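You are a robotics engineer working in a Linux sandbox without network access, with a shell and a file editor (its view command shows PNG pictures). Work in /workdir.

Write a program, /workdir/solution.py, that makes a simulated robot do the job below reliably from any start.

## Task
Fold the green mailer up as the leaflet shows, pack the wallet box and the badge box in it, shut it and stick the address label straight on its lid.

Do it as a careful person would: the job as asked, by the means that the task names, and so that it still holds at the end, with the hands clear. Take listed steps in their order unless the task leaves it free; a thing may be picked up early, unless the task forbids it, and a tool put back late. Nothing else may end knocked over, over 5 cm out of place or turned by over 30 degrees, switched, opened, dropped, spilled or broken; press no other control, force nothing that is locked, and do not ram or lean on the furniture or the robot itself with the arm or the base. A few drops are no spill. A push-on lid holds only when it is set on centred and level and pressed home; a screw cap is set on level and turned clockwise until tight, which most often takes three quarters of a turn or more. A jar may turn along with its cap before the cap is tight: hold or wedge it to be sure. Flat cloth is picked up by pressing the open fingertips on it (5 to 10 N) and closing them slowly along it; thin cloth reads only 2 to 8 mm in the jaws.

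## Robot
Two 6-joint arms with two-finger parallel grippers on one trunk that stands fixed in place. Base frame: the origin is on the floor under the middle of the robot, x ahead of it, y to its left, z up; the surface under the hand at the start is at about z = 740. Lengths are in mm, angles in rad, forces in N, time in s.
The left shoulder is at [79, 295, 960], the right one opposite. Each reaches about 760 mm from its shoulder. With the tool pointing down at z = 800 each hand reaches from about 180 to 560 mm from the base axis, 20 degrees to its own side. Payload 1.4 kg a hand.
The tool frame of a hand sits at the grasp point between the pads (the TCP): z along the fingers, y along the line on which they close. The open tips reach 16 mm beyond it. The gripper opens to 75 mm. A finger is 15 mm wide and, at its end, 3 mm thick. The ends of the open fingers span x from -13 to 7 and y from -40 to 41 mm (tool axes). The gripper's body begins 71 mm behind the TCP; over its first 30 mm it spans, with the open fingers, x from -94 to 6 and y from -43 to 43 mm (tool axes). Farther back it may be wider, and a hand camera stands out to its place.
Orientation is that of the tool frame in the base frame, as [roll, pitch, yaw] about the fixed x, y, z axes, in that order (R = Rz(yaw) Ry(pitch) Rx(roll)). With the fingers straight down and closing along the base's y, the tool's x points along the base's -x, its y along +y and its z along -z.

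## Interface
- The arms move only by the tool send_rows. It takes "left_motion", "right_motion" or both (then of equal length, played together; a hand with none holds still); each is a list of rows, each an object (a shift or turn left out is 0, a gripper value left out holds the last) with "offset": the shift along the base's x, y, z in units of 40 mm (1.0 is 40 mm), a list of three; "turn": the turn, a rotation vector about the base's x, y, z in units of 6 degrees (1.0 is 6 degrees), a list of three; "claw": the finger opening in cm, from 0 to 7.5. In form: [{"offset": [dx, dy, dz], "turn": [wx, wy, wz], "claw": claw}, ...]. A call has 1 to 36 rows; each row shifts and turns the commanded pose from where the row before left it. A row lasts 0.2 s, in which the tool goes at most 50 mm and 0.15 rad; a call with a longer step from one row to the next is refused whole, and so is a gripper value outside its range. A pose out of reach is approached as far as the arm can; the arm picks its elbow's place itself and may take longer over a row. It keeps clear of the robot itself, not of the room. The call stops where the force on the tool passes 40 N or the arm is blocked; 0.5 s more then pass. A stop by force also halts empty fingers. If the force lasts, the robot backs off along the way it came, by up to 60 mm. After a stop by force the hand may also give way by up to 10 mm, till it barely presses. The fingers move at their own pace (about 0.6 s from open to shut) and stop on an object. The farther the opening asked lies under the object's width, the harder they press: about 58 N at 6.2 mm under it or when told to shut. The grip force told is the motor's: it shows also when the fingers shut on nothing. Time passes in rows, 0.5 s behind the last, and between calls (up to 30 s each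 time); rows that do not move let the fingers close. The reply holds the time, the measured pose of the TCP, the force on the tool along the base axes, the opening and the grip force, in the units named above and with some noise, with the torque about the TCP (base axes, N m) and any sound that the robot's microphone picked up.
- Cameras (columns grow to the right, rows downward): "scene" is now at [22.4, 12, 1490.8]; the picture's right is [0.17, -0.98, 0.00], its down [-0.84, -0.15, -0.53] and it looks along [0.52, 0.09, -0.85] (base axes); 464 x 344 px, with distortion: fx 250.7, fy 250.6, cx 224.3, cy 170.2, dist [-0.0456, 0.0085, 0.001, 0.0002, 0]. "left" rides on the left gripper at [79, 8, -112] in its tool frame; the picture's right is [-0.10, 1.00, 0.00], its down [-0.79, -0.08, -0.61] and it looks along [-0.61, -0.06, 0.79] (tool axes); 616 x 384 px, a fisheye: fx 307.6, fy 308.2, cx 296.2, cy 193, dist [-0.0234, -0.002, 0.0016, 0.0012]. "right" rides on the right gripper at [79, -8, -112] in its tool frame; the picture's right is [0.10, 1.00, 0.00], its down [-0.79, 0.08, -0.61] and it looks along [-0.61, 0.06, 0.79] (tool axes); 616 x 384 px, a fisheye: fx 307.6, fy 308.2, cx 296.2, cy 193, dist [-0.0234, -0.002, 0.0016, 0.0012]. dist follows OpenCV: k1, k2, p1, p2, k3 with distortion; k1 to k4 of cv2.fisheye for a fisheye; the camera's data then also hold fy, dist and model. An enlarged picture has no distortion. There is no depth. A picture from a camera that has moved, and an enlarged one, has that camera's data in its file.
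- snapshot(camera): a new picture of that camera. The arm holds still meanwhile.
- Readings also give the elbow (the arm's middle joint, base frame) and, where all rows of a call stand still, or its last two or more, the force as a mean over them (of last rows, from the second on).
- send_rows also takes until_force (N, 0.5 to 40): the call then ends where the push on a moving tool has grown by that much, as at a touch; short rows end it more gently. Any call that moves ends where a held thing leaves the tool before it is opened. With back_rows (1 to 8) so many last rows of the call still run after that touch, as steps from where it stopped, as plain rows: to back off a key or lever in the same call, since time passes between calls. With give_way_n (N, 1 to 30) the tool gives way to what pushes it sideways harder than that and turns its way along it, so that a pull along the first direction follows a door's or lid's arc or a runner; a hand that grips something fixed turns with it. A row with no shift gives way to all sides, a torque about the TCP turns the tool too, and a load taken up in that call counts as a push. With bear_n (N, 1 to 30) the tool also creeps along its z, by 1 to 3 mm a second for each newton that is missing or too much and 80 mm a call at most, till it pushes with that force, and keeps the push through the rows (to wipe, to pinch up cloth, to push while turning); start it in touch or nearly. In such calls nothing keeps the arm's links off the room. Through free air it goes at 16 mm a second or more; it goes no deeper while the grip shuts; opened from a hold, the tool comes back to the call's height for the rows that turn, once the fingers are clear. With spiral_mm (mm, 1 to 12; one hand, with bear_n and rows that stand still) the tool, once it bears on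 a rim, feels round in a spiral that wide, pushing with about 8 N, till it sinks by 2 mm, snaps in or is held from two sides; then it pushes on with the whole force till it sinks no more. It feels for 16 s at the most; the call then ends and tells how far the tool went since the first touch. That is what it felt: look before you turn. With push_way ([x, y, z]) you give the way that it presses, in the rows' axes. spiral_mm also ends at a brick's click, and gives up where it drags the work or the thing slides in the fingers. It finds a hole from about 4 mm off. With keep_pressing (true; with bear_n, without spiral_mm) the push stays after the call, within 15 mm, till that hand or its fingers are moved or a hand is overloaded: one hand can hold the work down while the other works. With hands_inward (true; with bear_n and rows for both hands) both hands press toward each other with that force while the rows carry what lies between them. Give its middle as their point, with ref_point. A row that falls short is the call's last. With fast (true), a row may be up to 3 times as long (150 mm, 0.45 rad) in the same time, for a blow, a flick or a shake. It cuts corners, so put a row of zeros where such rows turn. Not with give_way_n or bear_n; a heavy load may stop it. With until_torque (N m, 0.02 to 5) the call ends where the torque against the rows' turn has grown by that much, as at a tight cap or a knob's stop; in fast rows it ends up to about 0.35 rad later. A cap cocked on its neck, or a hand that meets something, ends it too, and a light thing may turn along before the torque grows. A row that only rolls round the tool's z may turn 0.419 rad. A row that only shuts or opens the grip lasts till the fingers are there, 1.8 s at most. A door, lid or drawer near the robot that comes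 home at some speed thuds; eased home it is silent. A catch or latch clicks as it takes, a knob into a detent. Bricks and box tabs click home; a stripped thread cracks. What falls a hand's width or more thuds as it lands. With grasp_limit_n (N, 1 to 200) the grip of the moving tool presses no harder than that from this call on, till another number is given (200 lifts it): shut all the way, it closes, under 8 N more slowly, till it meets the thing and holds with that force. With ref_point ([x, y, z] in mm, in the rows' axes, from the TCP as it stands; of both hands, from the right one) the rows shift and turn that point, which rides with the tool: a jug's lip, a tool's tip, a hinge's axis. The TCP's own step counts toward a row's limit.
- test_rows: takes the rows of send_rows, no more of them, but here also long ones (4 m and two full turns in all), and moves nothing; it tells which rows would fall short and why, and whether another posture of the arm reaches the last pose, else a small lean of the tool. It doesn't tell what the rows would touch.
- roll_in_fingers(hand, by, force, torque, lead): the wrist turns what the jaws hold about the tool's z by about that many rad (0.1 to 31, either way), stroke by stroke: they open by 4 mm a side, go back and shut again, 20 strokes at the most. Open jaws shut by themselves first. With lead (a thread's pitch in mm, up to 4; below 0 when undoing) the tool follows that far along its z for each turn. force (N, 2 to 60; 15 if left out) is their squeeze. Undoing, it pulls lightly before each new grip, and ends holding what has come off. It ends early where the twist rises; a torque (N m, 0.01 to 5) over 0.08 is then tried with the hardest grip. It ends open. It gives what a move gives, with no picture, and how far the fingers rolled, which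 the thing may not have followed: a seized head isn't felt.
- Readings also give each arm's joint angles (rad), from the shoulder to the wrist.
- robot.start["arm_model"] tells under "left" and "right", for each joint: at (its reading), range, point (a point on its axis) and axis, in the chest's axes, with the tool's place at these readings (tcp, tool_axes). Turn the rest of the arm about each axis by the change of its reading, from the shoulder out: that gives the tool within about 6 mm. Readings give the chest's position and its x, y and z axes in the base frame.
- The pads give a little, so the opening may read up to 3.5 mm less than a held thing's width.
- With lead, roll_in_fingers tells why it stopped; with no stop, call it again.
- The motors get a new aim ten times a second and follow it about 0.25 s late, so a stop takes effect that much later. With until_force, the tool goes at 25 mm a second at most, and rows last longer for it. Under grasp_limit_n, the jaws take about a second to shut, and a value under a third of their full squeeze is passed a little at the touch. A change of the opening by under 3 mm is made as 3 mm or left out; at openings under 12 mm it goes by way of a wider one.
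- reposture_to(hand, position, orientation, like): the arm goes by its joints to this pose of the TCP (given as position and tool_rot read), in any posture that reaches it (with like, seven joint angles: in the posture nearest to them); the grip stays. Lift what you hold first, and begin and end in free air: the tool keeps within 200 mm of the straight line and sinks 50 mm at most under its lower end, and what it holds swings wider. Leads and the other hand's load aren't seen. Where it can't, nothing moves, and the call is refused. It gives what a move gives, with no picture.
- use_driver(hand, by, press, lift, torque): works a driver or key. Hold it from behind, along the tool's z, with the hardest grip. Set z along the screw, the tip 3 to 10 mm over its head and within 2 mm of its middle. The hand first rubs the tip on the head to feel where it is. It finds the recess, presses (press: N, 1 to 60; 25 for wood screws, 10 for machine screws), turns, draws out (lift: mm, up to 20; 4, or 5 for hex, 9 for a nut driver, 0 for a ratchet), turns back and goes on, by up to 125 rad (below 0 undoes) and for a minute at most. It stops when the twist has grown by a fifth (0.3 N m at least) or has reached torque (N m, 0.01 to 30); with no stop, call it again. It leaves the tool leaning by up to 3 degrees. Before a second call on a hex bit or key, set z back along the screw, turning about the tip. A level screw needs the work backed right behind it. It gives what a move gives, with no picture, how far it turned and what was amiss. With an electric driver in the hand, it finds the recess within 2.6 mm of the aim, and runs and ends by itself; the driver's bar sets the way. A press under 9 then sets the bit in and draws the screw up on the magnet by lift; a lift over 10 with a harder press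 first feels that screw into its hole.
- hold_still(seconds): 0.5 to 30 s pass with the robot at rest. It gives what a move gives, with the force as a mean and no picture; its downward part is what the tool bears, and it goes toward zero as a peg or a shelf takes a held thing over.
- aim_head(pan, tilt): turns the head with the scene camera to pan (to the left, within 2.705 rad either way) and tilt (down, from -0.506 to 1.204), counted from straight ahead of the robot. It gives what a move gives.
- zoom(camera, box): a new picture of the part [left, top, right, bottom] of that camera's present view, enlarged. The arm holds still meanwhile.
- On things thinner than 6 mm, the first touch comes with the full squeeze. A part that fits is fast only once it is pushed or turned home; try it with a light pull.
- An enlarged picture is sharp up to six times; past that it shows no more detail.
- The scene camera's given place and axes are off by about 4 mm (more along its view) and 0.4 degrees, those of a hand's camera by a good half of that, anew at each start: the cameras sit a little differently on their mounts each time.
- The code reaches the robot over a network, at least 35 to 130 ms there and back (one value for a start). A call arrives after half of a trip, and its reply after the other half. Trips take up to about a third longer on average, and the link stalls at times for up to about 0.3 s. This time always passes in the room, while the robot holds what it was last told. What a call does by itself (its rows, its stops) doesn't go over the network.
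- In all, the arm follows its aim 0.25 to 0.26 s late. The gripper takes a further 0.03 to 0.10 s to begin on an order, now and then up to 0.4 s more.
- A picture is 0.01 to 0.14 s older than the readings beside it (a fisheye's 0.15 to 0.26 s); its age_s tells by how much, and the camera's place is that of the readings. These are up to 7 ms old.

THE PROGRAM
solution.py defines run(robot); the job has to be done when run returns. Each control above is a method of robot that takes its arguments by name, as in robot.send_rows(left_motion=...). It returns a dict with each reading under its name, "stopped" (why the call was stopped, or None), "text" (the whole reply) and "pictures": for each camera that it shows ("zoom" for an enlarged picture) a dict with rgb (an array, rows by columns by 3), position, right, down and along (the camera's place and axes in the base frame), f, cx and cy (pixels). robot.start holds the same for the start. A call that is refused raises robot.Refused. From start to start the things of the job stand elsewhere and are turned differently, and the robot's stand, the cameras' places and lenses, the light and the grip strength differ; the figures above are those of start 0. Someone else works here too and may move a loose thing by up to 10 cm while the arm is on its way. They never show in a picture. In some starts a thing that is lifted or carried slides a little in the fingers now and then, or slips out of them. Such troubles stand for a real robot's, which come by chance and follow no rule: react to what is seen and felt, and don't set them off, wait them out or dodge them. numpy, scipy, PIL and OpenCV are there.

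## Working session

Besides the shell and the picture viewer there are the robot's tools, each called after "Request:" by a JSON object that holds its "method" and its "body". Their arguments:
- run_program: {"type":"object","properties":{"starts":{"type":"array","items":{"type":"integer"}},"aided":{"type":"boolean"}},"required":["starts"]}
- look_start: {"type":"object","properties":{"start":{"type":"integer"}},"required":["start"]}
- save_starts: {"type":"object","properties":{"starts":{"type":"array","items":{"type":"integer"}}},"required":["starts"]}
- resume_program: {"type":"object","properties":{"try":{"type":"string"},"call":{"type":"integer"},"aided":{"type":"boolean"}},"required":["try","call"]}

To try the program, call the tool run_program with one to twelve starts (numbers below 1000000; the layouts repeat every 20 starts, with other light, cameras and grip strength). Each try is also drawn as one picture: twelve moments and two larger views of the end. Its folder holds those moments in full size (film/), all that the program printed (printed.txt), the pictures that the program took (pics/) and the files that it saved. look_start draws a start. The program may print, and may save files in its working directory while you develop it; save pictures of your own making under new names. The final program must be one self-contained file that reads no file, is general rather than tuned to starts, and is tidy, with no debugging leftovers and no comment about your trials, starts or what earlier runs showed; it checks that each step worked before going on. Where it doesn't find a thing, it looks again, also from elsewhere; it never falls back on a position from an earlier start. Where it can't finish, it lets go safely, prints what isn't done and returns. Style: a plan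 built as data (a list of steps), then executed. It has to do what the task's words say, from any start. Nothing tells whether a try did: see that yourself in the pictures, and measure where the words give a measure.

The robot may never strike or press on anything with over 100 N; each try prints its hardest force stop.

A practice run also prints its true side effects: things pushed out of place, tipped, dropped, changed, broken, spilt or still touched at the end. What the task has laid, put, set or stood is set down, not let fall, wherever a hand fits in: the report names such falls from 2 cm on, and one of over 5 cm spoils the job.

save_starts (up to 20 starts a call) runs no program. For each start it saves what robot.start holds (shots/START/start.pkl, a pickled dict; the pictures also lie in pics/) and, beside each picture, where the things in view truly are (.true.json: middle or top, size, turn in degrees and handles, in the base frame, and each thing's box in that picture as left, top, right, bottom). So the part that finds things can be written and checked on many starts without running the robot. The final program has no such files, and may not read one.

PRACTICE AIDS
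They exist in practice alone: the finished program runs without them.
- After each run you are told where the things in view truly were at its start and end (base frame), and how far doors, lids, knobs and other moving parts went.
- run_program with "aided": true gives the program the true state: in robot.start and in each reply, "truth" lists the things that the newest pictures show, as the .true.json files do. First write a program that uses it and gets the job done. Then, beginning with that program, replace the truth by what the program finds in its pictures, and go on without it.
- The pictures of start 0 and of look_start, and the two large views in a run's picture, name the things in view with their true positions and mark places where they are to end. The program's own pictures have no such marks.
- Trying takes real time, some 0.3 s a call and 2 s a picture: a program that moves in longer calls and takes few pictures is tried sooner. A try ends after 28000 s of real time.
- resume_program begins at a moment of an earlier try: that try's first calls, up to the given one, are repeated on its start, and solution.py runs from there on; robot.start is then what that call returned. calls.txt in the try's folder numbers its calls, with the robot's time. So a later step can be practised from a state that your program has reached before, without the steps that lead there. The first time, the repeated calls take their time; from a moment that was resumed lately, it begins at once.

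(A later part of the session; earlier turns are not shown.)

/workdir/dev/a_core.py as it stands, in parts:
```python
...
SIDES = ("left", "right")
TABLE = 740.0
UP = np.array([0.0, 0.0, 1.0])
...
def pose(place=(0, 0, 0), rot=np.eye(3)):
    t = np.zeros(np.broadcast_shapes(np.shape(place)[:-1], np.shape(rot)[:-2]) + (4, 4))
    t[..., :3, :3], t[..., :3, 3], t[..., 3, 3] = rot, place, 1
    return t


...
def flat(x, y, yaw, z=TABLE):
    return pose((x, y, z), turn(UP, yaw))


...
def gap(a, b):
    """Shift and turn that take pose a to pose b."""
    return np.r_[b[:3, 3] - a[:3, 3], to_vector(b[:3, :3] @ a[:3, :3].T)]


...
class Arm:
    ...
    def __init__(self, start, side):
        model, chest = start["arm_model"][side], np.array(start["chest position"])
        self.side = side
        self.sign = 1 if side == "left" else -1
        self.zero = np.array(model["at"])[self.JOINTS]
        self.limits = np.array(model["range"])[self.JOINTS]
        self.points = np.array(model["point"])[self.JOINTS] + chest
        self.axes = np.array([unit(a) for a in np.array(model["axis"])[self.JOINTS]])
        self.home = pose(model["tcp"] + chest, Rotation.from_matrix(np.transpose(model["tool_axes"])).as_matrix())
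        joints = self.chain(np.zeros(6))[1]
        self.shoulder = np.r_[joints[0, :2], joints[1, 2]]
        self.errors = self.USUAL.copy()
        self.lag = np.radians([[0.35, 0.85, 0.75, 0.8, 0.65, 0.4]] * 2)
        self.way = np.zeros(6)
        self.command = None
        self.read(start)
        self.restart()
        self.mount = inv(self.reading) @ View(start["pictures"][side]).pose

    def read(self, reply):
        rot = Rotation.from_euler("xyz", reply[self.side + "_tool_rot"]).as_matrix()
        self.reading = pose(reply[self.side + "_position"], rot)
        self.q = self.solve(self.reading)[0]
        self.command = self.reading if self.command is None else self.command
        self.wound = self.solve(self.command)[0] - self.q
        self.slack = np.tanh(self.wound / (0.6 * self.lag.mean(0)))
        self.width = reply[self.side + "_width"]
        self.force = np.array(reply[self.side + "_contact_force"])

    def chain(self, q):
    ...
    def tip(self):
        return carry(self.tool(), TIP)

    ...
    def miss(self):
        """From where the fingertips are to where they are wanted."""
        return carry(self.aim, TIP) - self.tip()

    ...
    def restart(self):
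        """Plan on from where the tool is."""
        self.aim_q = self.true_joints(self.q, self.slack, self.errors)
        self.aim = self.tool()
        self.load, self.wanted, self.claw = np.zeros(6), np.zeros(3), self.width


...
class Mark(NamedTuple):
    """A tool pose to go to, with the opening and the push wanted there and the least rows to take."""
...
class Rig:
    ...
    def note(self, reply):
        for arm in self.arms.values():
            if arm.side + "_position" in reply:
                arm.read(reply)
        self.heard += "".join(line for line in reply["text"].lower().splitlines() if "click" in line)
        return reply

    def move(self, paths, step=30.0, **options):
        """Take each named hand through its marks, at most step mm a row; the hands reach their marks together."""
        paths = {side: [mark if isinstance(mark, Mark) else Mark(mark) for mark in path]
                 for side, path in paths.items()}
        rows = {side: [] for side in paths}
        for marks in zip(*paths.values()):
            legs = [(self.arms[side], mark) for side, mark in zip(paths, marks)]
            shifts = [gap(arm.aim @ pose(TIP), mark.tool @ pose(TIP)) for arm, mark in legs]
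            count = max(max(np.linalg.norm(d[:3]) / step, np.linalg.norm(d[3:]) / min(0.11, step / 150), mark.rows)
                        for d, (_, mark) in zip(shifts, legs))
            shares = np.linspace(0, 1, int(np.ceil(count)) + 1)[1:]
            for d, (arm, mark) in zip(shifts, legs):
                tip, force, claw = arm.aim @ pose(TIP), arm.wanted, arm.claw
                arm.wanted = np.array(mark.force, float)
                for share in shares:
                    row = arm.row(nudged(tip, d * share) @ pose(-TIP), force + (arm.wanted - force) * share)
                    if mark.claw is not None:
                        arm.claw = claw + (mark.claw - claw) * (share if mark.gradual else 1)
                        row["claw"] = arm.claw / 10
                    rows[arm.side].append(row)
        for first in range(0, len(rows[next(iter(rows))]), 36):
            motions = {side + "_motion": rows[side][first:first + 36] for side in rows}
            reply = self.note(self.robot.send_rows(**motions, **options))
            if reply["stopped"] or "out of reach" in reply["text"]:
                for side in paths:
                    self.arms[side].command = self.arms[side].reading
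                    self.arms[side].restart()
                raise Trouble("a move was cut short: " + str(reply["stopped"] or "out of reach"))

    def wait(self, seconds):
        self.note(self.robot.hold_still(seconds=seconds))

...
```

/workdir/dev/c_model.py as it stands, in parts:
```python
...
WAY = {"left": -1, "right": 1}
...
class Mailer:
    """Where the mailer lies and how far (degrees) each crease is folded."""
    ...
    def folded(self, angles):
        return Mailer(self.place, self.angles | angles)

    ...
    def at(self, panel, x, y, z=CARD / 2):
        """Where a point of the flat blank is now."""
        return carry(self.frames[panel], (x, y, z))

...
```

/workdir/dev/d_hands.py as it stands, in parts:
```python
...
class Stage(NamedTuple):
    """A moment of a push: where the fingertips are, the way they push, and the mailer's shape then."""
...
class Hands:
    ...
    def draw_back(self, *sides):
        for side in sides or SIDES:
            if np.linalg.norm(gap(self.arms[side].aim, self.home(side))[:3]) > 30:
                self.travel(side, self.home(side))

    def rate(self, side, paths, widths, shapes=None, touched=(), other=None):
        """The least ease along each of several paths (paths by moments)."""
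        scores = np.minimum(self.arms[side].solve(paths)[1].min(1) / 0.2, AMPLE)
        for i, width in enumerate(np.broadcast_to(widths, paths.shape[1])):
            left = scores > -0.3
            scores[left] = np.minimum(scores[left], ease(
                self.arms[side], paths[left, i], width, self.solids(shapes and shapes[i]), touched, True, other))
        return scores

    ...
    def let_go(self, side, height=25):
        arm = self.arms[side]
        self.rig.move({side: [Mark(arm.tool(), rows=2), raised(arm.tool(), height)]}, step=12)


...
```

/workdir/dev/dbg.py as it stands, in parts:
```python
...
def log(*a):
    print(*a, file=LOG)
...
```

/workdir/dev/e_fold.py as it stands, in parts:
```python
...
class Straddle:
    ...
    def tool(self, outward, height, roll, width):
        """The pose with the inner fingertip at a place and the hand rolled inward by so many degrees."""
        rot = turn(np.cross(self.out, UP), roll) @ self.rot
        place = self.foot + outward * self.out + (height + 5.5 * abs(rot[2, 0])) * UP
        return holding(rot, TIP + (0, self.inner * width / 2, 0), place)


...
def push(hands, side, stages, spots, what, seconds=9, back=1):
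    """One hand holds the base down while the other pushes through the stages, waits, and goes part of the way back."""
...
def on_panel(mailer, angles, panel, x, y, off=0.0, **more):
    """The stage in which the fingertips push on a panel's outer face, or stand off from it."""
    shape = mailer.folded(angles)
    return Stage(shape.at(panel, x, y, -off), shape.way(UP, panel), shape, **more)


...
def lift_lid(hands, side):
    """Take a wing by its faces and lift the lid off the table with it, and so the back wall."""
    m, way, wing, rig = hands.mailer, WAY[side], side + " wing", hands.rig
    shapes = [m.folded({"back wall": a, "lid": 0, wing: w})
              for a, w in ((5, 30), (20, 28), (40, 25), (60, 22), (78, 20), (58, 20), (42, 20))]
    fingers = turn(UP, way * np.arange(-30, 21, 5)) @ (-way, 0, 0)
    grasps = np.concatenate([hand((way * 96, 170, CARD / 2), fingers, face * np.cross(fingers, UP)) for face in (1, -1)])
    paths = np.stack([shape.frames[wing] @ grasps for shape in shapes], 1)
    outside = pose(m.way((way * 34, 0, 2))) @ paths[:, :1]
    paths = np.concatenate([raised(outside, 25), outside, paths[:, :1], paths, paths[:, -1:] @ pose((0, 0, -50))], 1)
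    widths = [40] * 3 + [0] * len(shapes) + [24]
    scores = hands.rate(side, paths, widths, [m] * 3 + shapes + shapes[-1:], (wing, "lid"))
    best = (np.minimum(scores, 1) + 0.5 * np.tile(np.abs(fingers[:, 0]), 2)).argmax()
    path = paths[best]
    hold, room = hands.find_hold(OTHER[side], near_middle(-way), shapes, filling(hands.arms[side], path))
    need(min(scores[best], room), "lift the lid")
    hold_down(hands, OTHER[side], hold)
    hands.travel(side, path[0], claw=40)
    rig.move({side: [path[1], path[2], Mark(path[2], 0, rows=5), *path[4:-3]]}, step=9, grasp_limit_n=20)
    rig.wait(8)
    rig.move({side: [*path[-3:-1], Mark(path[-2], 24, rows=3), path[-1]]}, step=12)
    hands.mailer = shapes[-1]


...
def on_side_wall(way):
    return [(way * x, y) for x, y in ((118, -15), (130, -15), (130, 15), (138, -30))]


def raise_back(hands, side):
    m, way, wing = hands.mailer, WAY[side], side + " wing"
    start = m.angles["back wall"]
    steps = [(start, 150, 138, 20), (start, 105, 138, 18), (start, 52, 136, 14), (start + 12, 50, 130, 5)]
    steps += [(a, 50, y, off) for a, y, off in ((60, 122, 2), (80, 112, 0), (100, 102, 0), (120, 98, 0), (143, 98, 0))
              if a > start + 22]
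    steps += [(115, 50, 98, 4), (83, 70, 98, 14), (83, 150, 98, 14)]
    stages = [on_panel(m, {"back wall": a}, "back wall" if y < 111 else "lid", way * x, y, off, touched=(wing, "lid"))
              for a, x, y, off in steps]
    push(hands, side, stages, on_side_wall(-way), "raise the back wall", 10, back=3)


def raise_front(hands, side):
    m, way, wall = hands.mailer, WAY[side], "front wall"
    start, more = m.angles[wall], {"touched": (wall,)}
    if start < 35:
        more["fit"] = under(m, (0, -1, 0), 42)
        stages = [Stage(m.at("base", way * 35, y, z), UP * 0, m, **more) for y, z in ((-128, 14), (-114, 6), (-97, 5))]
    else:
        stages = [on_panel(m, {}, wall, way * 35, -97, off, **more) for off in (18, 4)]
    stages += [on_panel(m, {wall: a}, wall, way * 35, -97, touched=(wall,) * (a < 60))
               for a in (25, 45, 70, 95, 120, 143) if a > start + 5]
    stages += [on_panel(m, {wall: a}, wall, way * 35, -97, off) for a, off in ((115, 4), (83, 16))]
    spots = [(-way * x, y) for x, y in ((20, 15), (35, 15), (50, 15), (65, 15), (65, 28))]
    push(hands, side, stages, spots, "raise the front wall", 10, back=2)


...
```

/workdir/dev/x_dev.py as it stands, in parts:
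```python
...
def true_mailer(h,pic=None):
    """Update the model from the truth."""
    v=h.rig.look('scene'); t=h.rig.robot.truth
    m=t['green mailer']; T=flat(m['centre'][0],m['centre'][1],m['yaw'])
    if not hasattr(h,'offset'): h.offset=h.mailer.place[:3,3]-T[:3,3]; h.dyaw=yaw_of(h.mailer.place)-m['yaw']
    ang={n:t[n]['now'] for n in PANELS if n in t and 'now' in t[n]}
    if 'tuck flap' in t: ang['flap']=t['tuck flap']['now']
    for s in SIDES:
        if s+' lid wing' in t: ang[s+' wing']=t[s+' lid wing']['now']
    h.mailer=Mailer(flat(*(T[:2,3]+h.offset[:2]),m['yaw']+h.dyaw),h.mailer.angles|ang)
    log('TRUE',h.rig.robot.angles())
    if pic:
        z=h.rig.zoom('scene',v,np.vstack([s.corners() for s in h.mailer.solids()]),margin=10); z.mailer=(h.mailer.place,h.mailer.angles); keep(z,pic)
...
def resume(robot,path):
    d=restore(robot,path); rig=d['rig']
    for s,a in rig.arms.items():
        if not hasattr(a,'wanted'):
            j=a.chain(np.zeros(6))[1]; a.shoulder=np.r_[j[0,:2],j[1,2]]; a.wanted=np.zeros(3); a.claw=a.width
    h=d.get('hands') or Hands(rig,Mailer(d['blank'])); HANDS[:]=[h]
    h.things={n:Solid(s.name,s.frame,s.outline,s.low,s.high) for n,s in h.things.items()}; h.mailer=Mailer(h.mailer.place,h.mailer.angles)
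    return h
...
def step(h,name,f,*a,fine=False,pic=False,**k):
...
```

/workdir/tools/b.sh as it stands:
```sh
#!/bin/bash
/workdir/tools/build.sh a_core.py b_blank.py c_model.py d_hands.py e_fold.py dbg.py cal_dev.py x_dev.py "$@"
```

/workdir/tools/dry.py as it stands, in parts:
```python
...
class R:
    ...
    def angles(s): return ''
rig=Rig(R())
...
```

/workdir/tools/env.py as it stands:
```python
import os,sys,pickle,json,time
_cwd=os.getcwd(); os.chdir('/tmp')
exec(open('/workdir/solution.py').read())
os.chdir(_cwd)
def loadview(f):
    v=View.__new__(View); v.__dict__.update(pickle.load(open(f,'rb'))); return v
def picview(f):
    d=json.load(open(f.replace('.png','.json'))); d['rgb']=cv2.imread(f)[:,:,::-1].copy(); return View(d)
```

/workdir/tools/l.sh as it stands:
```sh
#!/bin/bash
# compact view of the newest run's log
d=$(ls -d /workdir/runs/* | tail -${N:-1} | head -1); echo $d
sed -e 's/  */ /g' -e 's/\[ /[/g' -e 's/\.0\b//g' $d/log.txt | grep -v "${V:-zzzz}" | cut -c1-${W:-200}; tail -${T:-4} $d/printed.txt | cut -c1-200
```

```bash
cd /workdir && W=170 tools/l.sh
```

```text
/workdir/runs/035_start14
== lid
 need lift the lid 0.94 cpu 1.7
68 lift_ l -126,171,29 m-1,-2,-3 f0,0,0 w40 LLW=21 M=[365,25,741]-89 t0
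69 lift_ l -92,165,21 m-1,4,3 f0,0,0 w40 
70 lift_ l -93,166,18 m1,3,6 f0,0,0 w3 BW=2 L=0 LLW=30 M=[364,25,741]-90
71 lift_ l -93,159,42 m0,0,11 f-1,0,2 w3 BW=12 L=6 LLW=29 M=[364,25,741]-89
72 lift_ l -94,137,76 m1,-2,9 f-1,-1,2 w3 BW=32 L=8 LLW=27
73 lift_ l -95,105,101 m1,-2,7 f-1,-1,2 w3 BW=54 L=5 LLW=24
74 lift_ l -96,72,114 m1,-5,5 f-1,-2,2 w3 BW=72 LLW=21
76 lift_ l -95,107,100 m0,0,6 f-1,-2,1 w3 BW=55 L=2
77 lift_ l -96,133,81 m2,1,6 f0,0,0 w3 BW=41 L=-0 LLW=20
78 lift_ l -97,134,84 m2,0,3 f0,0,0 w23 BW=37
79 lift_ l -143,124,97 m1,-2,2 f-1,0,0 w23 
TRUE LLW=20.8 M=[364, 25, 741] -89 t0
saved lid at call 84
== back
 need raise the back wall 0.27 cpu 3.8
86 press r 121,-27,-1 m-3,12,7 f-2,2,-20 w0 BW=36 L=-0 M=[365,26,742]-89 RWT=0
88 push l -106,135,38 m1,-2,-2 f1,1,-1 w0 BW=34 LLW=21
89 push l -74,146,40 m22,-17,-2 f4,0,-1 w0 BW=17 L=-1 LLW=80 M=[368,25,743]-91 RFE=1 ROW=0 t1
90 push l -73,135,63 m23,-25,-9 f3,-4,1 w0 BW=31 M=[368,25,745]-91 ROW=2 t2
91 push l -68,114,62 m18,-20,-3 f4,-2,1 w0 BW=48 LLW=48 M=[369,25,747]-91 RFE=3 ROW=3 t3
92 push l -62,87,63 m12,-17,-4 f3,-3,0 w0 BW=71 L=0 LLW=41 M=[369,25,745]-91 RBE=-1 RFE=2 ROW=2 t2
93 push l -54,64,55 m4,-14,-2 f1,-3,-1 w0 BW=90 L=1 M=[369,25,742]-91 RFE=1 t0
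94 push l -52,43,46 m2,-10,-1 f2,-1,-1 w0 BW=115 L=0
95 push l -53,29,37 m3,-11,-4 f2,-1,-2 w0 BW=135 LBE=-0
97 push l -52,48,49 m2,-6,-1 f0,0,0 w0 BW=108 LBE=-1
98 push l -71,81,46 m1,-2,-1 f0,0,0 w0 BW=78
99 push l -149,80,44 m-1,-2,1 f0,0,0 w0 
TRUE LBE=-1.4 LLW=41.4 RWT=0.6 M=[369, 26, 741] -91 t0
saved back at call 104
```

```bash
cd /workdir && python3 - <<'EOF'
s=open('dev/e_fold.py').read()
a=s.index('def raise_back('); b=s.index('def raise_front')
s=s[:a]+'''def raise_back(hands, side):
    """From under the lid, push the back wall over so far that it stays upright."""
    m, way = hands.mailer, WAY[side]
    start = m.angles["back wall"]
    y = np.interp(start, (35, 70), (165, 110))
    steps = [(start, 150, y, 28), (start, 100, y, 26), (start, 50, y - 4, 20), (start + 6, 50, y - 10, 3)]
    steps += [(a, 50, min(y - 10, at), 0) for a, at in ((60, 130), (80, 112), (100, 102), (120, 98), (143, 98))
              if a > start + 15]
    steps += [(115, 50, 98, 6), (83, 70, 100, 18), (83, 150, 100, 18)]
    stages = [on_panel(m, {"back wall": a}, "back wall" if y < 111 else "lid", way * x, y, off, touched=("lid",) * (off < 4))
              for a, x, y, off in steps]
    push(hands, side, stages, on_side_wall(-way), "raise the back wall", 10, back=3)


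'''+s[b:]
s=s.replace('''    rig.move({side: [path[1], path[2], Mark(path[2], 0, rows=5), *path[4:-3]]}, step=9, grasp_limit_n=20)''','''    lifts = [Mark(tool, force=2 * shape.way(UP, "lid")) for tool, shape in zip(path[4:-3], shapes[1:])]
    rig.move({side: [path[1], path[2], Mark(path[2], 0, rows=5), *lifts]}, step=9, grasp_limit_n=20)''')
open('dev/e_fold.py','w').write(s)
EOF
cat > dev/e20.py <<'EOF'
def run(robot):
    h=resume(robot,'035_start14/back'); h.mailer=h.mailer.folded({'back wall':78,'lid':0})
    step(h,'drag',drag,flat(435,25,-90))
    for i in range(3):
        if h.mailer.angles['front wall']<15: step(h,f'f{i}',lift_edge,'front wall',(-30,30,-45,45,-60,60),28)
    step(h,'front',raise_front,'left',pic=True)
EOF
tools/b.sh e20.py; python3 tools/dry.py "
for x in (300,330,364):
  for y in (-20,25,70):
    print(x,y,[[T(raise_back,H(x,y,yaw,left_wing=20,back_wall=b),'left') for b in (35,45,70)] for yaw in (-90,-80)])
VERB[0]=True; T(raise_back,H(364,25,-80,left_wing=20,back_wall=40),'left'); VERB[0]=False
for x in (360,400,440):
  print(x,[[T(fold_ear,H(x,25,-90,left_wing=20,back_wall=80,front_wall=80),s,e) for e in ('front','back')] for s in SIDES],[T(close_side,H(x,25,-90,left_wing=20,back_wall=80,front_wall=80,left_front_ear=80,left_back_ear=80,right_front_ear=80,right_back_ear=80,left_inner_wall=15,right_inner_wall=15),s) for s in SIDES])
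"
```

```text
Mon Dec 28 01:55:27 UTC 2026
300 -20 [[0.6, 0.77, 1.25], [0.47, 0.85, 1.05]]
300 25 [[0.05, 0.31, 1.09], [0.47, 0.85, 1.03]]
300 70 [[0.05, 0.31, 0.94], [0.47, 0.85, 1.12]]
330 -20 [[0.05, 0.31, 1.24], [0.47, 0.85, 1.05]]
330 25 [[0.05, 0.31, 1.02], [0.47, 0.85, 1.05]]
330 70 [[0.05, 0.31, 1.27], [0.04, 0.8, 1.12]]
364 -20 [[0.05, 0.31, 1.26], [0.47, 0.85, 1.05]]
364 25 [[0.05, 0.31, 1.26], [0.47, 0.85, 1.05]]
364 70 [[-0.66, 0.27, 0.88], [-0.01, 0.23, 1.12]]
   0 lean60 az-173 J5:2.45 table#8:2.53 fit None
   1 lean60 az-173 J5:2.47 left wing#0:2.54 fit None
   2 lean70 az180 table#8:0.72 left wing#0:1.24 fit None
   3 lean80 az174 left wing#-14:0.66 J5:0.73 fit None
   4 lean70 az167 left wing#-14:0.59 J4:1.65 fit None
   5 lean70 az167 left wing#-14:1.45 J5:1.65 fit None
   6 lean70 az167 J5:1.63 back wall#-43:1.81 fit None
   7 lean60 az173 left back ear#-29:1.87 back wall#-33:1.97 fit None
   8 lean60 az173 left back ear#-29:1.87 back wall#-33:2.01 fit None
   9 lean60 az173 left back ear#-29:2.43 J5:2.45 fit None
   10 lean60 az173 J5:2.45 left back ear#-29:3.21 fit None
   11 lean60 az173 J4:2.42 table#8:3.43 fit None
   hold 1.05 [118. -15.   6.] lean30 az-30 flap#15:1.05 right outer wall#-21:1.26
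360 [[0.66, 0.93], [0.56, 1.02]] [0.9, 0.85]
400 [[0.77, 0.68], [0.77, 0.68]] [0.9, 0.88]
440 [[1.14, 0.68], [1.04, 0.68]] [0.9, 0.88]
```

Request:
{"method": "resume_program", "body": {"try": "035_start14", "call": 104, "aided": true}}

```text
start 14: the program ran to its end; ended at 397 s after 44 calls; force stops 0; side effects: none; picture: runs/036_start14/film.png
truly, at the start (base frame, mm): green mailer middle [406.0, 57.0, 741.0], turned -88.0 degrees; wallet box middle [450.0, 349.0, 749.0], turned -94.0 degrees; green mailer inside top [410.0, 58.0, 743.0], turned -88.0 degrees; badge box middle [563.0, 351.0, 748.0], turned -160.0 degrees; address label middle [511.0, -311.0, 815.0], turned -75.0 degrees; green mailer right front ear middle [331.0, -48.0, 741.0], turned to -0.0 degrees (shut 90.0, open 0.0); green mailer front wall middle [326.0, 54.0, 741.0], turned to 0.0 degrees (shut 90.0, open 0.0); green mailer right outer wall middle [410.0, -56.0, 741.0], turned to -0.0 degrees (shut 90.0, open 0.0); green mailer right wall top middle [412.0, -88.0, 741.0], turned to -0.0 degrees (shut 90.0, open 0.0); green mailer right inner wall middle [413.0, -120.0, 741.0], turned to -0.0 degrees (shut 90.0, open 0.0); green mailer right back ear middle [490.0, -42.0, 741.0], turned to 0.0 degrees (shut 90.0, open 0.0); green mailer left front ear middle [323.0, 157.0, 741.0], turned to -0.0 degrees (shut 90.0, open 0.0); green mailer back wall middle [487.0, 60.0, 741.0], turned to -0.0 degrees (shut 90.0, open 0.0); green mailer left outer wall middle [402.0, 170.0, 741.0], turned to -0.0 degrees (shut 90.0, open 0.0); green mailer left wall top middle [401.0, 203.0, 741.0], turned to -0.0 degrees (shut 90.0, open 0.0); green mailer right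 lid wing middle [570.0, -30.0, 741.0], turned to 0.0 degrees (shut 90.0, open 0.0)
truly, at the end (base frame, mm): green mailer middle [462.0, 24.0, 741.0], turned -114.0 degrees; wallet box middle [450.0, 349.0, 749.0], turned -94.0 degrees; green mailer inside top [466.0, 22.0, 743.0], turned -114.0 degrees; badge box middle [563.0, 351.0, 748.0], turned -160.0 degrees; address label middle [511.0, -311.0, 815.0], turned -75.0 degrees; label feeder middle [550.0, -301.0, 777.0], turned -75.0 degrees; green mailer right inner wall middle [389.0, -138.0, 742.0], turned to -0.0 degrees (shut 90.0, open 0.0); green mailer left front ear middle [435.0, 149.0, 754.0], turned to -0.0 degrees (shut 90.0, open 0.0); green mailer right wall top middle [402.0, -109.0, 742.0], turned to 0.5 degrees (shut 90.0, open 0.0); green mailer right lid wing middle [500.0, -96.0, 846.0], turned to 0.0 degrees (shut 90.0, open 0.0); green mailer left inner wall middle [535.0, 186.0, 742.0], turned to -0.0 degrees (shut 90.0, open 0.0); green mailer left wall top middle [522.0, 157.0, 742.0], turned to 0.1 degrees (shut 90.0, open 0.0); green mailer right back ear middle [475.0, -94.0, 768.0], turned to -1.4 degrees (shut 90.0, open 0.0); green mailer right outer wall middle [416.0, -79.0, 742.0], turned to 0.0 degrees (shut 90.0, open 0.0); green mailer left outer wall middle [509.0, 127.0, 742.0], turned to 0.0 degrees (shut 90.0, open 0.0); green mailer right front ear middle [351.0, -38.0, 755.0], turned to 1.2 degrees (shut 90.0, open 0.0)
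truly, parts that move: green mailer right front ear turns from 90 (shut) to 0 (open) degrees: -0 at the start, -0 to 3.3 on the way, 1.2 at the end; green mailer front wall turns from 90 (shut) to 0 (open) degrees: 0 at the start, 0 to 50.4 on the way, 26.9 at the end; green mailer right outer wall turns from 90 (shut) to 0 (open) degrees: -0 at the start, -0 to 3.5 on the way, 0 at the end; green mailer right wall top turns from 90 (shut) to 0 (open) degrees: -0 at the start, -0 to 0.6 on the way, 0.5 at the end; green mailer right inner wall turns from 90 (shut) to 0 (open) degrees: -0 at the start, -0 to -0 on the way, -0 at the end; green mailer right back ear turns from 90 (shut) to 0 (open) degrees: 0 at the start, -1.4 to 0 on the way, -1.4 at the end; green mailer left front ear turns from 90 (shut) to 0 (open) degrees: -0 at the start, -0 to -0 on the way, -0 at the end; green mailer back wall turns from 90 (shut) to 0 (open) degrees: -0 at the start, -0 to 135.4 on the way, 72.7 at the end
```

```bash
cd /workdir && W=170 tools/l.sh
```

```text
/workdir/runs/036_start14
== drag
 need slide the mailer 1.15 cpu 0.6
 need slide the mailer 1.5 cpu 0.9
109 drag l -120,42,1 m2,-4,2 f-1,2,-6 w0 LBE=-1 LLW=41 M=[430,29,741]-91 RBE=-1 RFE=1 RWT=0 t0
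109 drag r 111,43,1 m1,0,2 f0,3,-6 w0 
TRUE LBE=-1.4 LLW=41.4 RFE=1.3 RWT=0.5 M=[431, 29, 742] -91 t0
saved drag at call 114
== f0
 need get under the front wall 1.01 cpu 1.6
116 creas l -59,-81,13 m-1,1,2 f0,0,0 w75 BW=74 M=[431,29,742]-91
117 settl l -60,-84,12 m0,4,2 f0,0,0 w75 
118 settl l -61,-77,17 m1,-3,-2 f0,0,0 w75 
119 creas l -66,-78,2 m6,-2,4 f1,3,-19 w74 M=[431,29,741]-91
120 creas l -67,-77,2 m7,1,4 f1,2,-19 w68 FW=0 M=[430,30,741]-91
121 creas l -67,-79,1 m7,3,4 f2,3,-20 w65 M=[431,32,742]-91
122 creas l -68,-72,17 m8,1,4 f1,2,-17 w62 FW=32 M=[431,32,741]-91
124 creas l -61,-78,13 m1,-2,-1 f0,0,0 w75 FW=14 M=[431,31,741]-91
125 lift_ l -62,-75,50 m2,-5,-2 f0,0,0 w75 
TRUE LBE=-1.4 LLW=41.4 RFE=1.3 RWT=0.5 M=[431, 31, 741] -91 t0
saved f0 at call 127
== f1
 need get under the front wall 1.05 cpu 2
129 creas l -60,-81,15 m0,1,-1 f1,0,-1 w75 
130 creas l -62,-85,3 m2,5,4 f2,2,-20 w74 M=[431,31,742]-91
131 creas l -64,-79,2 m4,3,4 f0,2,-19 w58 BW=73 FW=15
132 creas l -64,-78,2 m4,2,3 f-1,3,-18 w57 M=[433,31,742]-92
 ! 133 ['stopped in row 17 (left hand): the held thing left the tool; the commanded pose is now the measured one']
133 creas l -56,-77,27 m0,0,0 f-2,3,-20 w48 FW=18 L=0 M=[428,21,742]-94
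TROUBLE a move was cut short: stopped in row 17 (left hand): the held thing left the tool; the commanded pose is now the measured one
134 trave l -387,-149,209 m8,-1,11 f-1,-2,6 w0 RWT=0
TRUE LLW=41.3 RFE=1.2 RWT=0.5 M=[428, 21, 742] -94 t0
saved f1 at call 135
== front
 need raise the front wall 0.43 cpu 3.4
139 trave l -38,-120,6 m3,-8,8 f-6,-10,14 w0 BW=73 FW=18 L=0 M=[428,21,741]-94 RBE=-1
140 push l -56,-28,3 m21,10,28 f-2,-3,6 w0 BW=72 FW=50 M=[462,24,741]-114
142 push l -40,-74,34 m5,-3,10 f-6,-18,17 w0 FW=26 LBE=-1
145 trave l -388,-160,209 m7,-8,11 f1,-2,7 w0 
TRUE RBE=-1.4 RFE=1.2 RWT=0.5 M=[462, 24, 741] -114 t0
saved front at call 148
```

```bash
cd /workdir && cat > dev/e21.py <<'EOF'
def run(robot):
    h=resume(robot,'036_start14/f1'); rig=h.rig; a=rig.arms['left']; R=rig.robot
    def show(t): log(t,'wound',np.degrees(a.wound),'way',a.way,'miss',a.miss(),'gap',gap(a.reading,a.command)*[1,1,1,57,57,57])
    show('start')
    r=R.test_rows(left_motion=[{'offset':[0,0,0.1]}]); log(r['text'][:600], [k for k in r])
    r=R.test_rows(left_motion=[{'offset':[30,0,0]}]); log(r['text'][:600])
    T=a.aim
    for d in ((20,-20,20),(-20,20,-20)):
        rig.move({'left':[pose(d)@T]}); show('before')
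    r=rig.note(R.reposture_to(hand='left',position=T[:3,3].tolist(),orientation=Rotation.from_matrix(T[:3,:3]).as_euler('xyz').tolist())); log(r['text'][:300])
    log('to target',gap(a.reading,T)*[1,1,1,57,57,57])
    a.command=T.copy(); a.read(r); a.restart(); show('rep')
    for d in ((20,-20,20),(-20,20,-20),(20,-20,20)):
        rig.move({'left':[pose(d)@T]}); show('after')
    b=rig.arms['right']; T=b.aim
    for d in ((20,20,20),(-20,-20,-20)):
        rig.move({'right':[pose(d)@T]}); log('right',np.degrees(b.wound),b.way,b.miss())
EOF
tools/b.sh e21.py
```

```text
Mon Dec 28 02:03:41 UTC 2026
```

Request:
{"method": "resume_program", "body": {"try": "036_start14", "call": 135}}

```text
start 14: the program ran to its end; ended at 352 s after 10 calls; force stops 0; side effects: none; picture: runs/037_start14/film.png
truly, at the start (base frame, mm): green mailer middle [406.0, 57.0, 741.0], turned -88.0 degrees; wallet box middle [450.0, 349.0, 749.0], turned -94.0 degrees; green mailer inside top [410.0, 58.0, 743.0], turned -88.0 degrees; badge box middle [563.0, 351.0, 748.0], turned -160.0 degrees; address label middle [511.0, -311.0, 815.0], turned -75.0 degrees; green mailer right front ear middle [331.0, -48.0, 741.0], turned to -0.0 degrees (shut 90.0, open 0.0); green mailer front wall middle [326.0, 54.0, 741.0], turned to 0.0 degrees (shut 90.0, open 0.0); green mailer right outer wall middle [410.0, -56.0, 741.0], turned to -0.0 degrees (shut 90.0, open 0.0); green mailer right wall top middle [412.0, -88.0, 741.0], turned to -0.0 degrees (shut 90.0, open 0.0); green mailer right inner wall middle [413.0, -120.0, 741.0], turned to -0.0 degrees (shut 90.0, open 0.0); green mailer right back ear middle [490.0, -42.0, 741.0], turned to 0.0 degrees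 (shut 90.0, open 0.0); green mailer left front ear middle [323.0, 157.0, 741.0], turned to -0.0 degrees (shut 90.0, open 0.0); green mailer back wall middle [487.0, 60.0, 741.0], turned to -0.0 degrees (shut 90.0, open 0.0); green mailer left outer wall middle [402.0, 170.0, 741.0], turned to -0.0 degrees (shut 90.0, open 0.0); green mailer left wall top middle [401.0, 203.0, 741.0], turned to -0.0 degrees (shut 90.0, open 0.0); green mailer right lid wing middle [570.0, -30.0, 741.0], turned to 0.0 degrees (shut 90.0, open 0.0)
truly, at the end (base frame, mm): green mailer middle [428.0, 21.0, 742.0], turned -94.0 degrees; wallet box middle [450.0, 349.0, 749.0], turned -94.0 degrees; green mailer inside top [432.0, 21.0, 743.0], turned -94.0 degrees; badge box middle [563.0, 351.0, 748.0], turned -160.0 degrees; address label middle [511.0, -311.0, 815.0], turned -75.0 degrees; green mailer left inner wall middle [441.0, 198.0, 742.0], turned to -0.0 degrees (shut 90.0, open 0.0); label feeder middle [550.0, -301.0, 777.0], turned -75.0 degrees; green mailer left front ear middle [358.0, 129.0, 751.0], turned to -0.0 degrees (shut 90.0, open 0.0); green mailer left wall top middle [439.0, 167.0, 742.0], turned to 0.1 degrees (shut 90.0, open 0.0); green mailer right inner wall middle [414.0, -156.0, 742.0], turned to -0.0 degrees (shut 90.0, open 0.0); green mailer left lid wing middle [504.0, 104.0, 850.0], turned to 41.3 degrees (shut 90.0, open 0.0); green mailer left outer wall middle [436.0, 134.0, 742.0], turned to -0.0 degrees (shut 90.0, open 0.0); green mailer right wall top middle [417.0, -124.0, 742.0], turned to 0.5 degrees (shut 90.0, open 0.0); green mailer left back ear middle [496.0, 119.0, 768.0], turned to -1.4 degrees (shut 90.0, open 0.0); green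 mailer right front ear middle [342.0, -75.0, 751.0], turned to 1.2 degrees (shut 90.0, open 0.0); green mailer right outer wall middle [419.0, -92.0, 742.0], turned to 0.0 degrees (shut 90.0, open 0.0)
truly, parts that move: green mailer right front ear turns from 90 (shut) to 0 (open) degrees: -0 at the start, -0 to 1.4 on the way, 1.2 at the end; green mailer front wall turns from 90 (shut) to 0 (open) degrees: 0 at the start, 0 to 32.3 on the way, 18.8 at the end; green mailer right outer wall turns from 90 (shut) to 0 (open) degrees: -0 at the start, -0 to -0 on the way, 0 at the end; green mailer right wall top turns from 90 (shut) to 0 (open) degrees: -0 at the start, -0 to 0.6 on the way, 0.5 at the end; green mailer right inner wall turns from 90 (shut) to 0 (open) degrees: -0 at the start, -0 to -0 on the way, -0 at the end; green mailer right back ear turns from 90 (shut) to 0 (open) degrees: 0 at the start, -1.4 to 0 on the way, -1.4 at the end; green mailer left front ear turns from 90 (shut) to 0 (open) degrees: -0 at the start, -0 to -0 on the way, -0 at the end; green mailer back wall turns from 90 (shut) to 0 (open) degrees: -0 at the start, -0 to 78 on the way, 73 at the end
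```

```bash
cd /workdir && W=420 tools/l.sh
```

```text
/workdir/runs/037_start14
start wound [2.3 -0.4 -2. 4.1 3.5 1.7] way [-1. -1. 1. 1. 1. -1.] miss [-1.6 -7.5 11.3] gap [-7.2 -4.2 13.4 2.6 2.9 -0.7]
 ! 136 ['every row is in reach']
every row is in reach ['stopped', 'text', 'every row is in reach', 'pictures']
 ! 137 ['left hand would fall short: row 1 (row 1: joint 4 at its end (1 is at the shoulder); short by 1050 mm and 0 rad; no clear posture reaches the last pose from here)']
left hand would fall short: row 1 (row 1: joint 4 at its end (1 is at the shoulder); short by 1050 mm and 0 rad; no clear posture reaches the last pose from here)
138 run l -370,-141,229 m8,-5,11 f0,-2,8 w0 
before wound [2.5 1.5 -3.7 4.8 3.2 2.4] way [1. 1. -1. 1. 0.9 1. ] miss [-5.3 -7.6 10.6] gap [-2.9 -5.6 11.1 2.3 3.5 -0.3]
139 run l -410,-186,190 m11,-3,10 f0,-2,4 w0 
before wound [2.1 -0.5 -1.6 3. 3.1 1.5] way [-1. -1. 1. -1. 1. -1.] miss [-4.1 -10.3 10. ] gap [-3.7 -3.3 10.9 2.3 2.3 -0.6]
clock: 346.1
left_position: [292.1, 409.4, 973.2]
left_tool_rot: [-3.131, 0.01, 3.136]
left_contact_force: [-0.6, 0.1, -1.5]
left_torque: [-0.03, -0.01, -0.01]
left_width: 0
left_finger_force: 0
left_joint angles: [-0.384, 0.089, 0, 1.758, 1.29, 1.557, -0.389]
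left_elbow: [100.1, 315.9, 1223
to target [-0.6 0.6 2.8 0.6 0.6 0.3]
rep wound [0.2 0.2 -0.8 0.9 0.8 0.6] way [-1. -1. 1. -1. 1. -1.] miss [0. 0. 0.] gap [-0.6 0.6 2.8 0.6 0.6 0.3]
141 run l -366,-145,239 m4,-1,1 f0,0,0 w0 
after wound [0.5 0.6 -0.7 0.6 0.6 0.7] way [1. 1. -1. 1. 1. 1.] miss [-1.5 -3.5 0.6] gap [0.7 -1. 0.6 0.4 0.7 0.2]
142 run l -402,-186,201 m2,-3,-1 f0,0,-1 w0 
after wound [-0.4 -0.8 0.8 -0.8 0.6 -0.8] way [-1. -1. 1. -1. 1. -1.] miss [-3.2 -2.2 -1.5] gap [-2. 3.3 0. 0.8 -0.4 -0.4]
143 run l -364,-145,240 m2,-1,0 f0,0,0 w0 
after wound [0.2 0.6 -0.7 0.5 0.3 0.4] way [1. 1. -1. 1. 0.8 1. ] miss [-1.5 -1.9 0.5] gap [0.8 0.1 0.4 0.2 0.5 0.2]
144 run r 415,-87,238 m1,-1,2 f0,0,0 w0 
right [0.1 0.4 -0.8 1. -0. 0.4] [1. 1. -1. 1. 0.2 1. ] [-0.8 -0.7 2. ]
145 run r 462,-126,197 m-4,1,3 f0,0,1 w0 
right [-0.1 -1. -0. 0.1 -0.1 0.3] [-1. -1. 1. -1. 0.1 -1. ] [1.7 3.4 3.5]
```

```bash
cd /workdir && python3 - <<'EOF'
s=open('dev/a_core.py').read()
s=s.replace('''        self.command = None
        self.read(start)''','''        self.command, self.adrift = None, False
        self.read(start)''')
s=s.replace('''        self.force = np.array(reply[self.side + "_contact_force"])
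''','''        self.posture = list(reply[self.side + "_joint angles"])
''')
s=s.replace('''                    self.arms[side].command = self.arms[side].reading
''','''                    self.arms[side].command, self.arms[side].adrift = self.arms[side].reading, True
''')
s=s.replace('''    def wait(self, seconds):''','''    def anchor(self, side):
        """In free air: a stop leaves the commanded pose unknown, so name one."""
        arm = self.arms[side]
        try:
            reply = self.robot.reposture_to(
                hand=side, position=arm.reading[:3, 3].tolist(), like=arm.posture,
                orientation=Rotation.from_matrix(arm.reading[:3, :3]).as_euler("xyz").tolist())
        except self.robot.Refused:
            return
        arm.command, arm.adrift = arm.reading, False
        self.note(reply)
        arm.restart()

    def wait(self, seconds):''')
open('dev/a_core.py','w').write(s)
s=open('dev/d_hands.py').read()
s=s.replace('''    def rate(self,''','''    def clear(self):
        """Let go of the mailer and take both hands out of the way."""
        for side in sorted(SIDES, key=lambda side: np.linalg.norm(self.arms[side].wanted)):
            arm = self.arms[side]
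            if arm.adrift or np.linalg.norm(arm.wanted) > 0.5:
                claw = arm.width + 15 if arm.adrift and 1.5 < arm.width < 60 else None
                self.rig.move({side: [Mark(arm.tool(), claw, rows=3), arm.tool() @ pose((0, 0, -30))]}, step=12)
            self.draw_back(side)
            if arm.adrift:
                self.rig.anchor(side)

    def rate(self,''')
open('dev/d_hands.py','w').write(s)
s=open('dev/x_dev.py').read()
s=s.replace('''    for s in SIDES:
        if h.arms[s].tip()[2]<TABLE+15: h.let_go(s)
    h.draw_back(); true''','''    h.clear(); true''')
s=s.replace("    h=d.get('hands')","    for s,a in rig.arms.items(): a.adrift=getattr(a,'adrift',False); a.posture=list(robot.start[s+'_joint angles'])\n    h=d.get('hands')")
s=s.replace("    h.mailer=Mailer(flat(*(T[:2,3]","    ang={n:v for n,v in ang.items()}\n    h.mailer=Mailer(flat(*(T[:2,3]")
open('dev/x_dev.py','w').write(s)
s=open('dev/e_fold.py').read()
s=s.replace('''[Stage(m.at("base", way * 35, y, z), UP * 0, m, **more) for y, z in ((-128, 14), (-114, 6), (-97, 5))]''','''[Stage(m.at("base", way * 35, y, z), -UP, m, **more) for y, z in ((-128, 12), (-119, -1), (-97, -1))]''')
open('dev/e_fold.py','w').write(s)
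EOF
grep -n "\.force\b" dev/*.py | grep -v "^dev/e[0-9]\|v1\|lib0\|x_help"
cat > dev/e20.py <<'EOF'
def run(robot):
    h=resume(robot,'036_start14/f0'); h.mailer=h.mailer.folded({'back wall':74,'lid':0,'front wall':14})
    step(h,'front',raise_front,'left',fine=True)
    for s in SIDES:
        for e in ('front','back'): step(h,s[0]+e[0],fold_ear,s,e,fine=True,pic=e=='back')
EOF
tools/b.sh e20.py
```

```text
dev/a_core.py:361:                arm.wanted = np.array(mark.force, float)
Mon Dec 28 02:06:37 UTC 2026
```

Request:
{"method": "resume_program", "body": {"try": "036_start14", "call": 127, "aided": true}}

```text
start 14: the program ran to its end; ended at 425 s after 41 calls; force stops 0; side effects: none; picture: runs/038_start14/film.png
truly, at the start (base frame, mm): green mailer middle [406.0, 57.0, 741.0], turned -88.0 degrees; wallet box middle [450.0, 349.0, 749.0], turned -94.0 degrees; green mailer inside top [410.0, 58.0, 743.0], turned -88.0 degrees; badge box middle [563.0, 351.0, 748.0], turned -160.0 degrees; address label middle [511.0, -311.0, 815.0], turned -75.0 degrees; green mailer right front ear middle [331.0, -48.0, 741.0], turned to -0.0 degrees (shut 90.0, open 0.0); green mailer front wall middle [326.0, 54.0, 741.0], turned to 0.0 degrees (shut 90.0, open 0.0); green mailer right outer wall middle [410.0, -56.0, 741.0], turned to -0.0 degrees (shut 90.0, open 0.0); green mailer right wall top middle [412.0, -88.0, 741.0], turned to -0.0 degrees (shut 90.0, open 0.0); green mailer right inner wall middle [413.0, -120.0, 741.0], turned to -0.0 degrees (shut 90.0, open 0.0); green mailer right back ear middle [490.0, -42.0, 741.0], turned to 0.0 degrees (shut 90.0, open 0.0); green mailer left front ear middle [323.0, 157.0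, 741.0], turned to -0.0 degrees (shut 90.0, open 0.0); green mailer back wall middle [487.0, 60.0, 741.0], turned to -0.0 degrees (shut 90.0, open 0.0); green mailer left outer wall middle [402.0, 170.0, 741.0], turned to -0.0 degrees (shut 90.0, open 0.0); green mailer left wall top middle [401.0, 203.0, 741.0], turned to -0.0 degrees (shut 90.0, open 0.0); green mailer right lid wing middle [570.0, -30.0, 741.0], turned to 0.0 degrees (shut 90.0, open 0.0)
truly, at the end (base frame, mm): green mailer middle [479.0, 27.0, 741.0], turned -115.0 degrees; wallet box middle [450.0, 349.0, 749.0], turned -94.0 degrees; green mailer inside top [483.0, 25.0, 743.0], turned -115.0 degrees; badge box middle [563.0, 351.0, 748.0], turned -160.0 degrees; address label middle [511.0, -311.0, 815.0], turned -75.0 degrees; label feeder middle [550.0, -301.0, 777.0], turned -75.0 degrees; green mailer right inner wall middle [403.0, -134.0, 742.0], turned to -0.0 degrees (shut 90.0, open 0.0); green mailer left front ear middle [453.0, 153.0, 751.0], turned to 0.0 degrees (shut 90.0, open 0.0); green mailer right wall top middle [417.0, -105.0, 742.0], turned to 0.5 degrees (shut 90.0, open 0.0); green mailer right lid wing middle [531.0, -101.0, 838.0], turned to 0.0 degrees (shut 90.0, open 0.0); green mailer left inner wall middle [555.0, 187.0, 742.0], turned to -0.0 degrees (shut 90.0, open 0.0); green mailer right outer wall middle [431.0, -75.0, 742.0], turned to 0.0 degrees (shut 90.0, open 0.0); green mailer left wall top middle [542.0, 159.0, 742.0], turned to 0.1 degrees (shut 90.0, open 0.0); green mailer front wall middle [408.0, 61.0, 751.0], turned to 19.6 degrees (shut 90.0, open 0.0); green mailer right back ear middle [484.0, -66.0, 777.0], turned to 86.6 degrees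 (shut 90.0, open 0.0); green mailer left outer wall middle [528.0, 129.0, 742.0], turned to 0.0 degrees (shut 90.0, open 0.0)
truly, parts that move: green mailer right front ear turns from 90 (shut) to 0 (open) degrees: -0 at the start, -0 to 1.4 on the way, 1.2 at the end; green mailer front wall turns from 90 (shut) to 0 (open) degrees: 0 at the start, 0 to 44.5 on the way, 19.6 at the end; green mailer right outer wall turns from 90 (shut) to 0 (open) degrees: -0 at the start, -0 to 0.1 on the way, 0 at the end; green mailer right wall top turns from 90 (shut) to 0 (open) degrees: -0 at the start, -0 to 0.6 on the way, 0.5 at the end; green mailer right inner wall turns from 90 (shut) to 0 (open) degrees: -0 at the start, -0 to -0 on the way, -0 at the end; green mailer right back ear turns from 90 (shut) to 0 (open) degrees: 0 at the start, -1.4 to 145.8 on the way, 86.6 at the end; green mailer left front ear turns from 90 (shut) to 0 (open) degrees: -0 at the start, -0 to -0 on the way, 0 at the end; green mailer back wall turns from 90 (shut) to 0 (open) degrees: -0 at the start, -0 to 78 on the way, 62.6 at the end
```

```bash
cd /workdir && W=150 tools/l.sh
```

```text
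/workdir/runs/038_start14
== front
 need raise the front wall 0.58 cpu 1.6
129 press r 69,23,-1 m-4,5,8 f-1,1,-19 w0 BW=74 FW=14 LBE=-1 M=[431,31,741]-91 RBE=-1 RFE=1 RWT=0 t0
131 push l -36,-124,1 m1,5,0 f0,3,-3 w0 
132 push l -31,-108,1 m-4,11,0 f-1,6,-6 w0 FW=13
133 push l -37,-100,13 m2,6,4 f0,1,1 w0 BW=73 FW=27 M=[435,33,742]-94
134 push l -40,-95,23 m5,8,7 f1,1,2 w0 FW=32 M=[438,34,742]-95
135 push l -51,-82,30 m16,10,13 f1,6,0 w0 FW=36 M=[445,36,742]-100
136 push l -56,-64,33 m21,13,14 f2,6,-1 w0 FW=41 M=[454,36,741]-105
137 push l -58,-46,29 m23,15,13 f2,7,-2 w0 FW=44 M=[464,35,741]-110
138 push l -61,-33,23 m26,16,8 f3,7,-3 w0 FW=34 M=[479,27,741]-115
140 push l -42,-42,46 m7,3,-1 f0,0,0 w0 FW=19
141 push l -36,-77,45 m1,1,0 f0,0,0 w0 LBE=-1
144 clear r 90,22,15 m-1,1,4 f1,0,2 w0 
TRUE FW=19.6 RBE=-1.4 RWT=0.5 M=[479, 27, 741] -115 t0
saved front at call 146
== lf
 need fold the left front ear -0.51 cpu 3.6
TROUBLE there is no room to fold the left front ear
TRUE FW=19.6 RBE=-1.4 RWT=0.5 M=[479, 27, 741] -115 t0
saved lf at call 147
== lb
 need fold the left back ear -0.16 cpu 4.8
TROUBLE there is no room to fold the left back ear
TRUE FW=19.6 RBE=-1.4 RWT=0.5 M=[479, 27, 741] -115 t0
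saved lb at call 149
== rf
 need fold the right front ear -0.62 cpu 6.2
TROUBLE there is no room to fold the right front ear
TRUE FW=19.6 RBE=-1.4 RWT=0.5 M=[479, 27, 741] -115 t0
saved rf at call 150
== rb
 need fold the right back ear 0.79 cpu 7.9
154 push r 113,62,18 m0,6,3 f1,0,1 w0 RBE=1
155 push r 113,50,23 m-1,-2,5 f0,-1,1 w0 BW=78 RBE=23
156 push r 105,36,28 m-3,-2,4 f-1,0,0 w0 RBE=55 RFE=1
157 push r 86,26,30 m-2,0,3 f1,-1,1 w0 BW=77 RBE=93
158 push r 67,30,34 m2,-2,-1 f-1,0,-1 w0 BW=65 RBE=123
159 push r 52,36,32 m4,-1,-1 f0,0,0 w0 BW=62 RBE=145
161 push r 78,25,30 m-3,1,4 f1,-1,1 w0 RBE=102 RFE=1
162 push r 110,30,29 m-2,1,4 f2,-1,2 w0 RBE=86
165 clear l -29,-1,33 m-1,-4,-2 f0,0,1 w0 LLW=41
TRUE FW=19.6 RBE=86.6 RWT=0.5 M=[479, 27, 741] -115 t0
saved rb at call 168
```

```bash
cd /workdir && python3 tools/dry.py "
VERB[0]=True; T(raise_front,H(431,31,-91,left_wing=20,back_wall=74,front_wall=14),'left'); VERB[0]=False
# best entry slopes available
for x,y,yaw in ((431,31,-91),(400,31,-91),(460,31,-91),(431,31,-105),(431,31,-120),(431,-30,-91),(431,-30,-110),(431,90,-91)):
  h=H(x,y,yaw,left_wing=20,back_wall=80,front_wall=14); m=h.mailer; out=[]
  for side in SIDES:
    for px in (-60,0,60):
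      tools=hand_on(ROTATIONS,m.at('base',px,-100,3))
      e=ease(rig.arms[side],tools,0,m.solids(),('front wall',),True)
      o=m.way((0,-1,0)); sl=np.degrees(np.arctan2(-ROTATIONS[:,:,2]@o,-ROTATIONS[:,2,2]))
      upper=np.cos(np.radians(sl))[:,None]*-o+np.sin(np.radians(sl))[:,None]*UP
      ok=(e>0.7)&(np.abs((ROTATIONS[:,:,0]*upper).sum(1))<0.25)
      out.append(int(sl[ok].max()) if ok.any() else None)
  print(x,y,yaw,out)
"
```

```text
   0 lean50 az-51 table#6:0.58 robot#11:0.88 fit [1.]
   1 lean40 az-81 robot#11:0.65 table#-21:1.39 fit [0.7]
   2 lean40 az-81 table#-21:1.39 robot#11:1.75 fit [0.7]
   3 lean40 az-81 robot#11:1.88 table#-13:3.63 fit None
   4 lean40 az-81 robot#11:2.26 front wall#7:3.98 fit None
   5 lean50 az-82 robot#11:1.37 front wall#-43:1.54 fit None
   6 lean50 az-82 front wall#-44:2.02 robot#17:2.36 fit None
   7 lean50 az-82 front wall#-44:2.13 robot#17:2.88 fit None
   8 lean50 az-82 front wall#-21:1.95 table#6:2.64 fit None
   9 lean50 az-82 robot#17:2.72 front wall#-36:3.14 fit None
   10 lean50 az-82 robot#11:1.09 J5:3.65 fit None
   hold 0.95 [65. 28.  8.] lean50 az-4 right wing#0:0.98 right wing#0:0.98
431 31 -91 [47, 47, 36, 36, 47, 47]
400 31 -91 [36, 36, 30, 29, 36, 36]
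460 31 -91 [49, 49, 49, 49, 49, 49]
431 31 -105 [43, 39, 39, 47, 59, 49]
431 31 -120 [47, 47, 42, 56, 49, 39]
431 -30 -91 [47, 47, 36, 36, 47, 47]
431 -30 -110 [44, 48, 39, 59, 59, 39]
431 90 -91 [47, 47, 36, 36, 39, 47]
```

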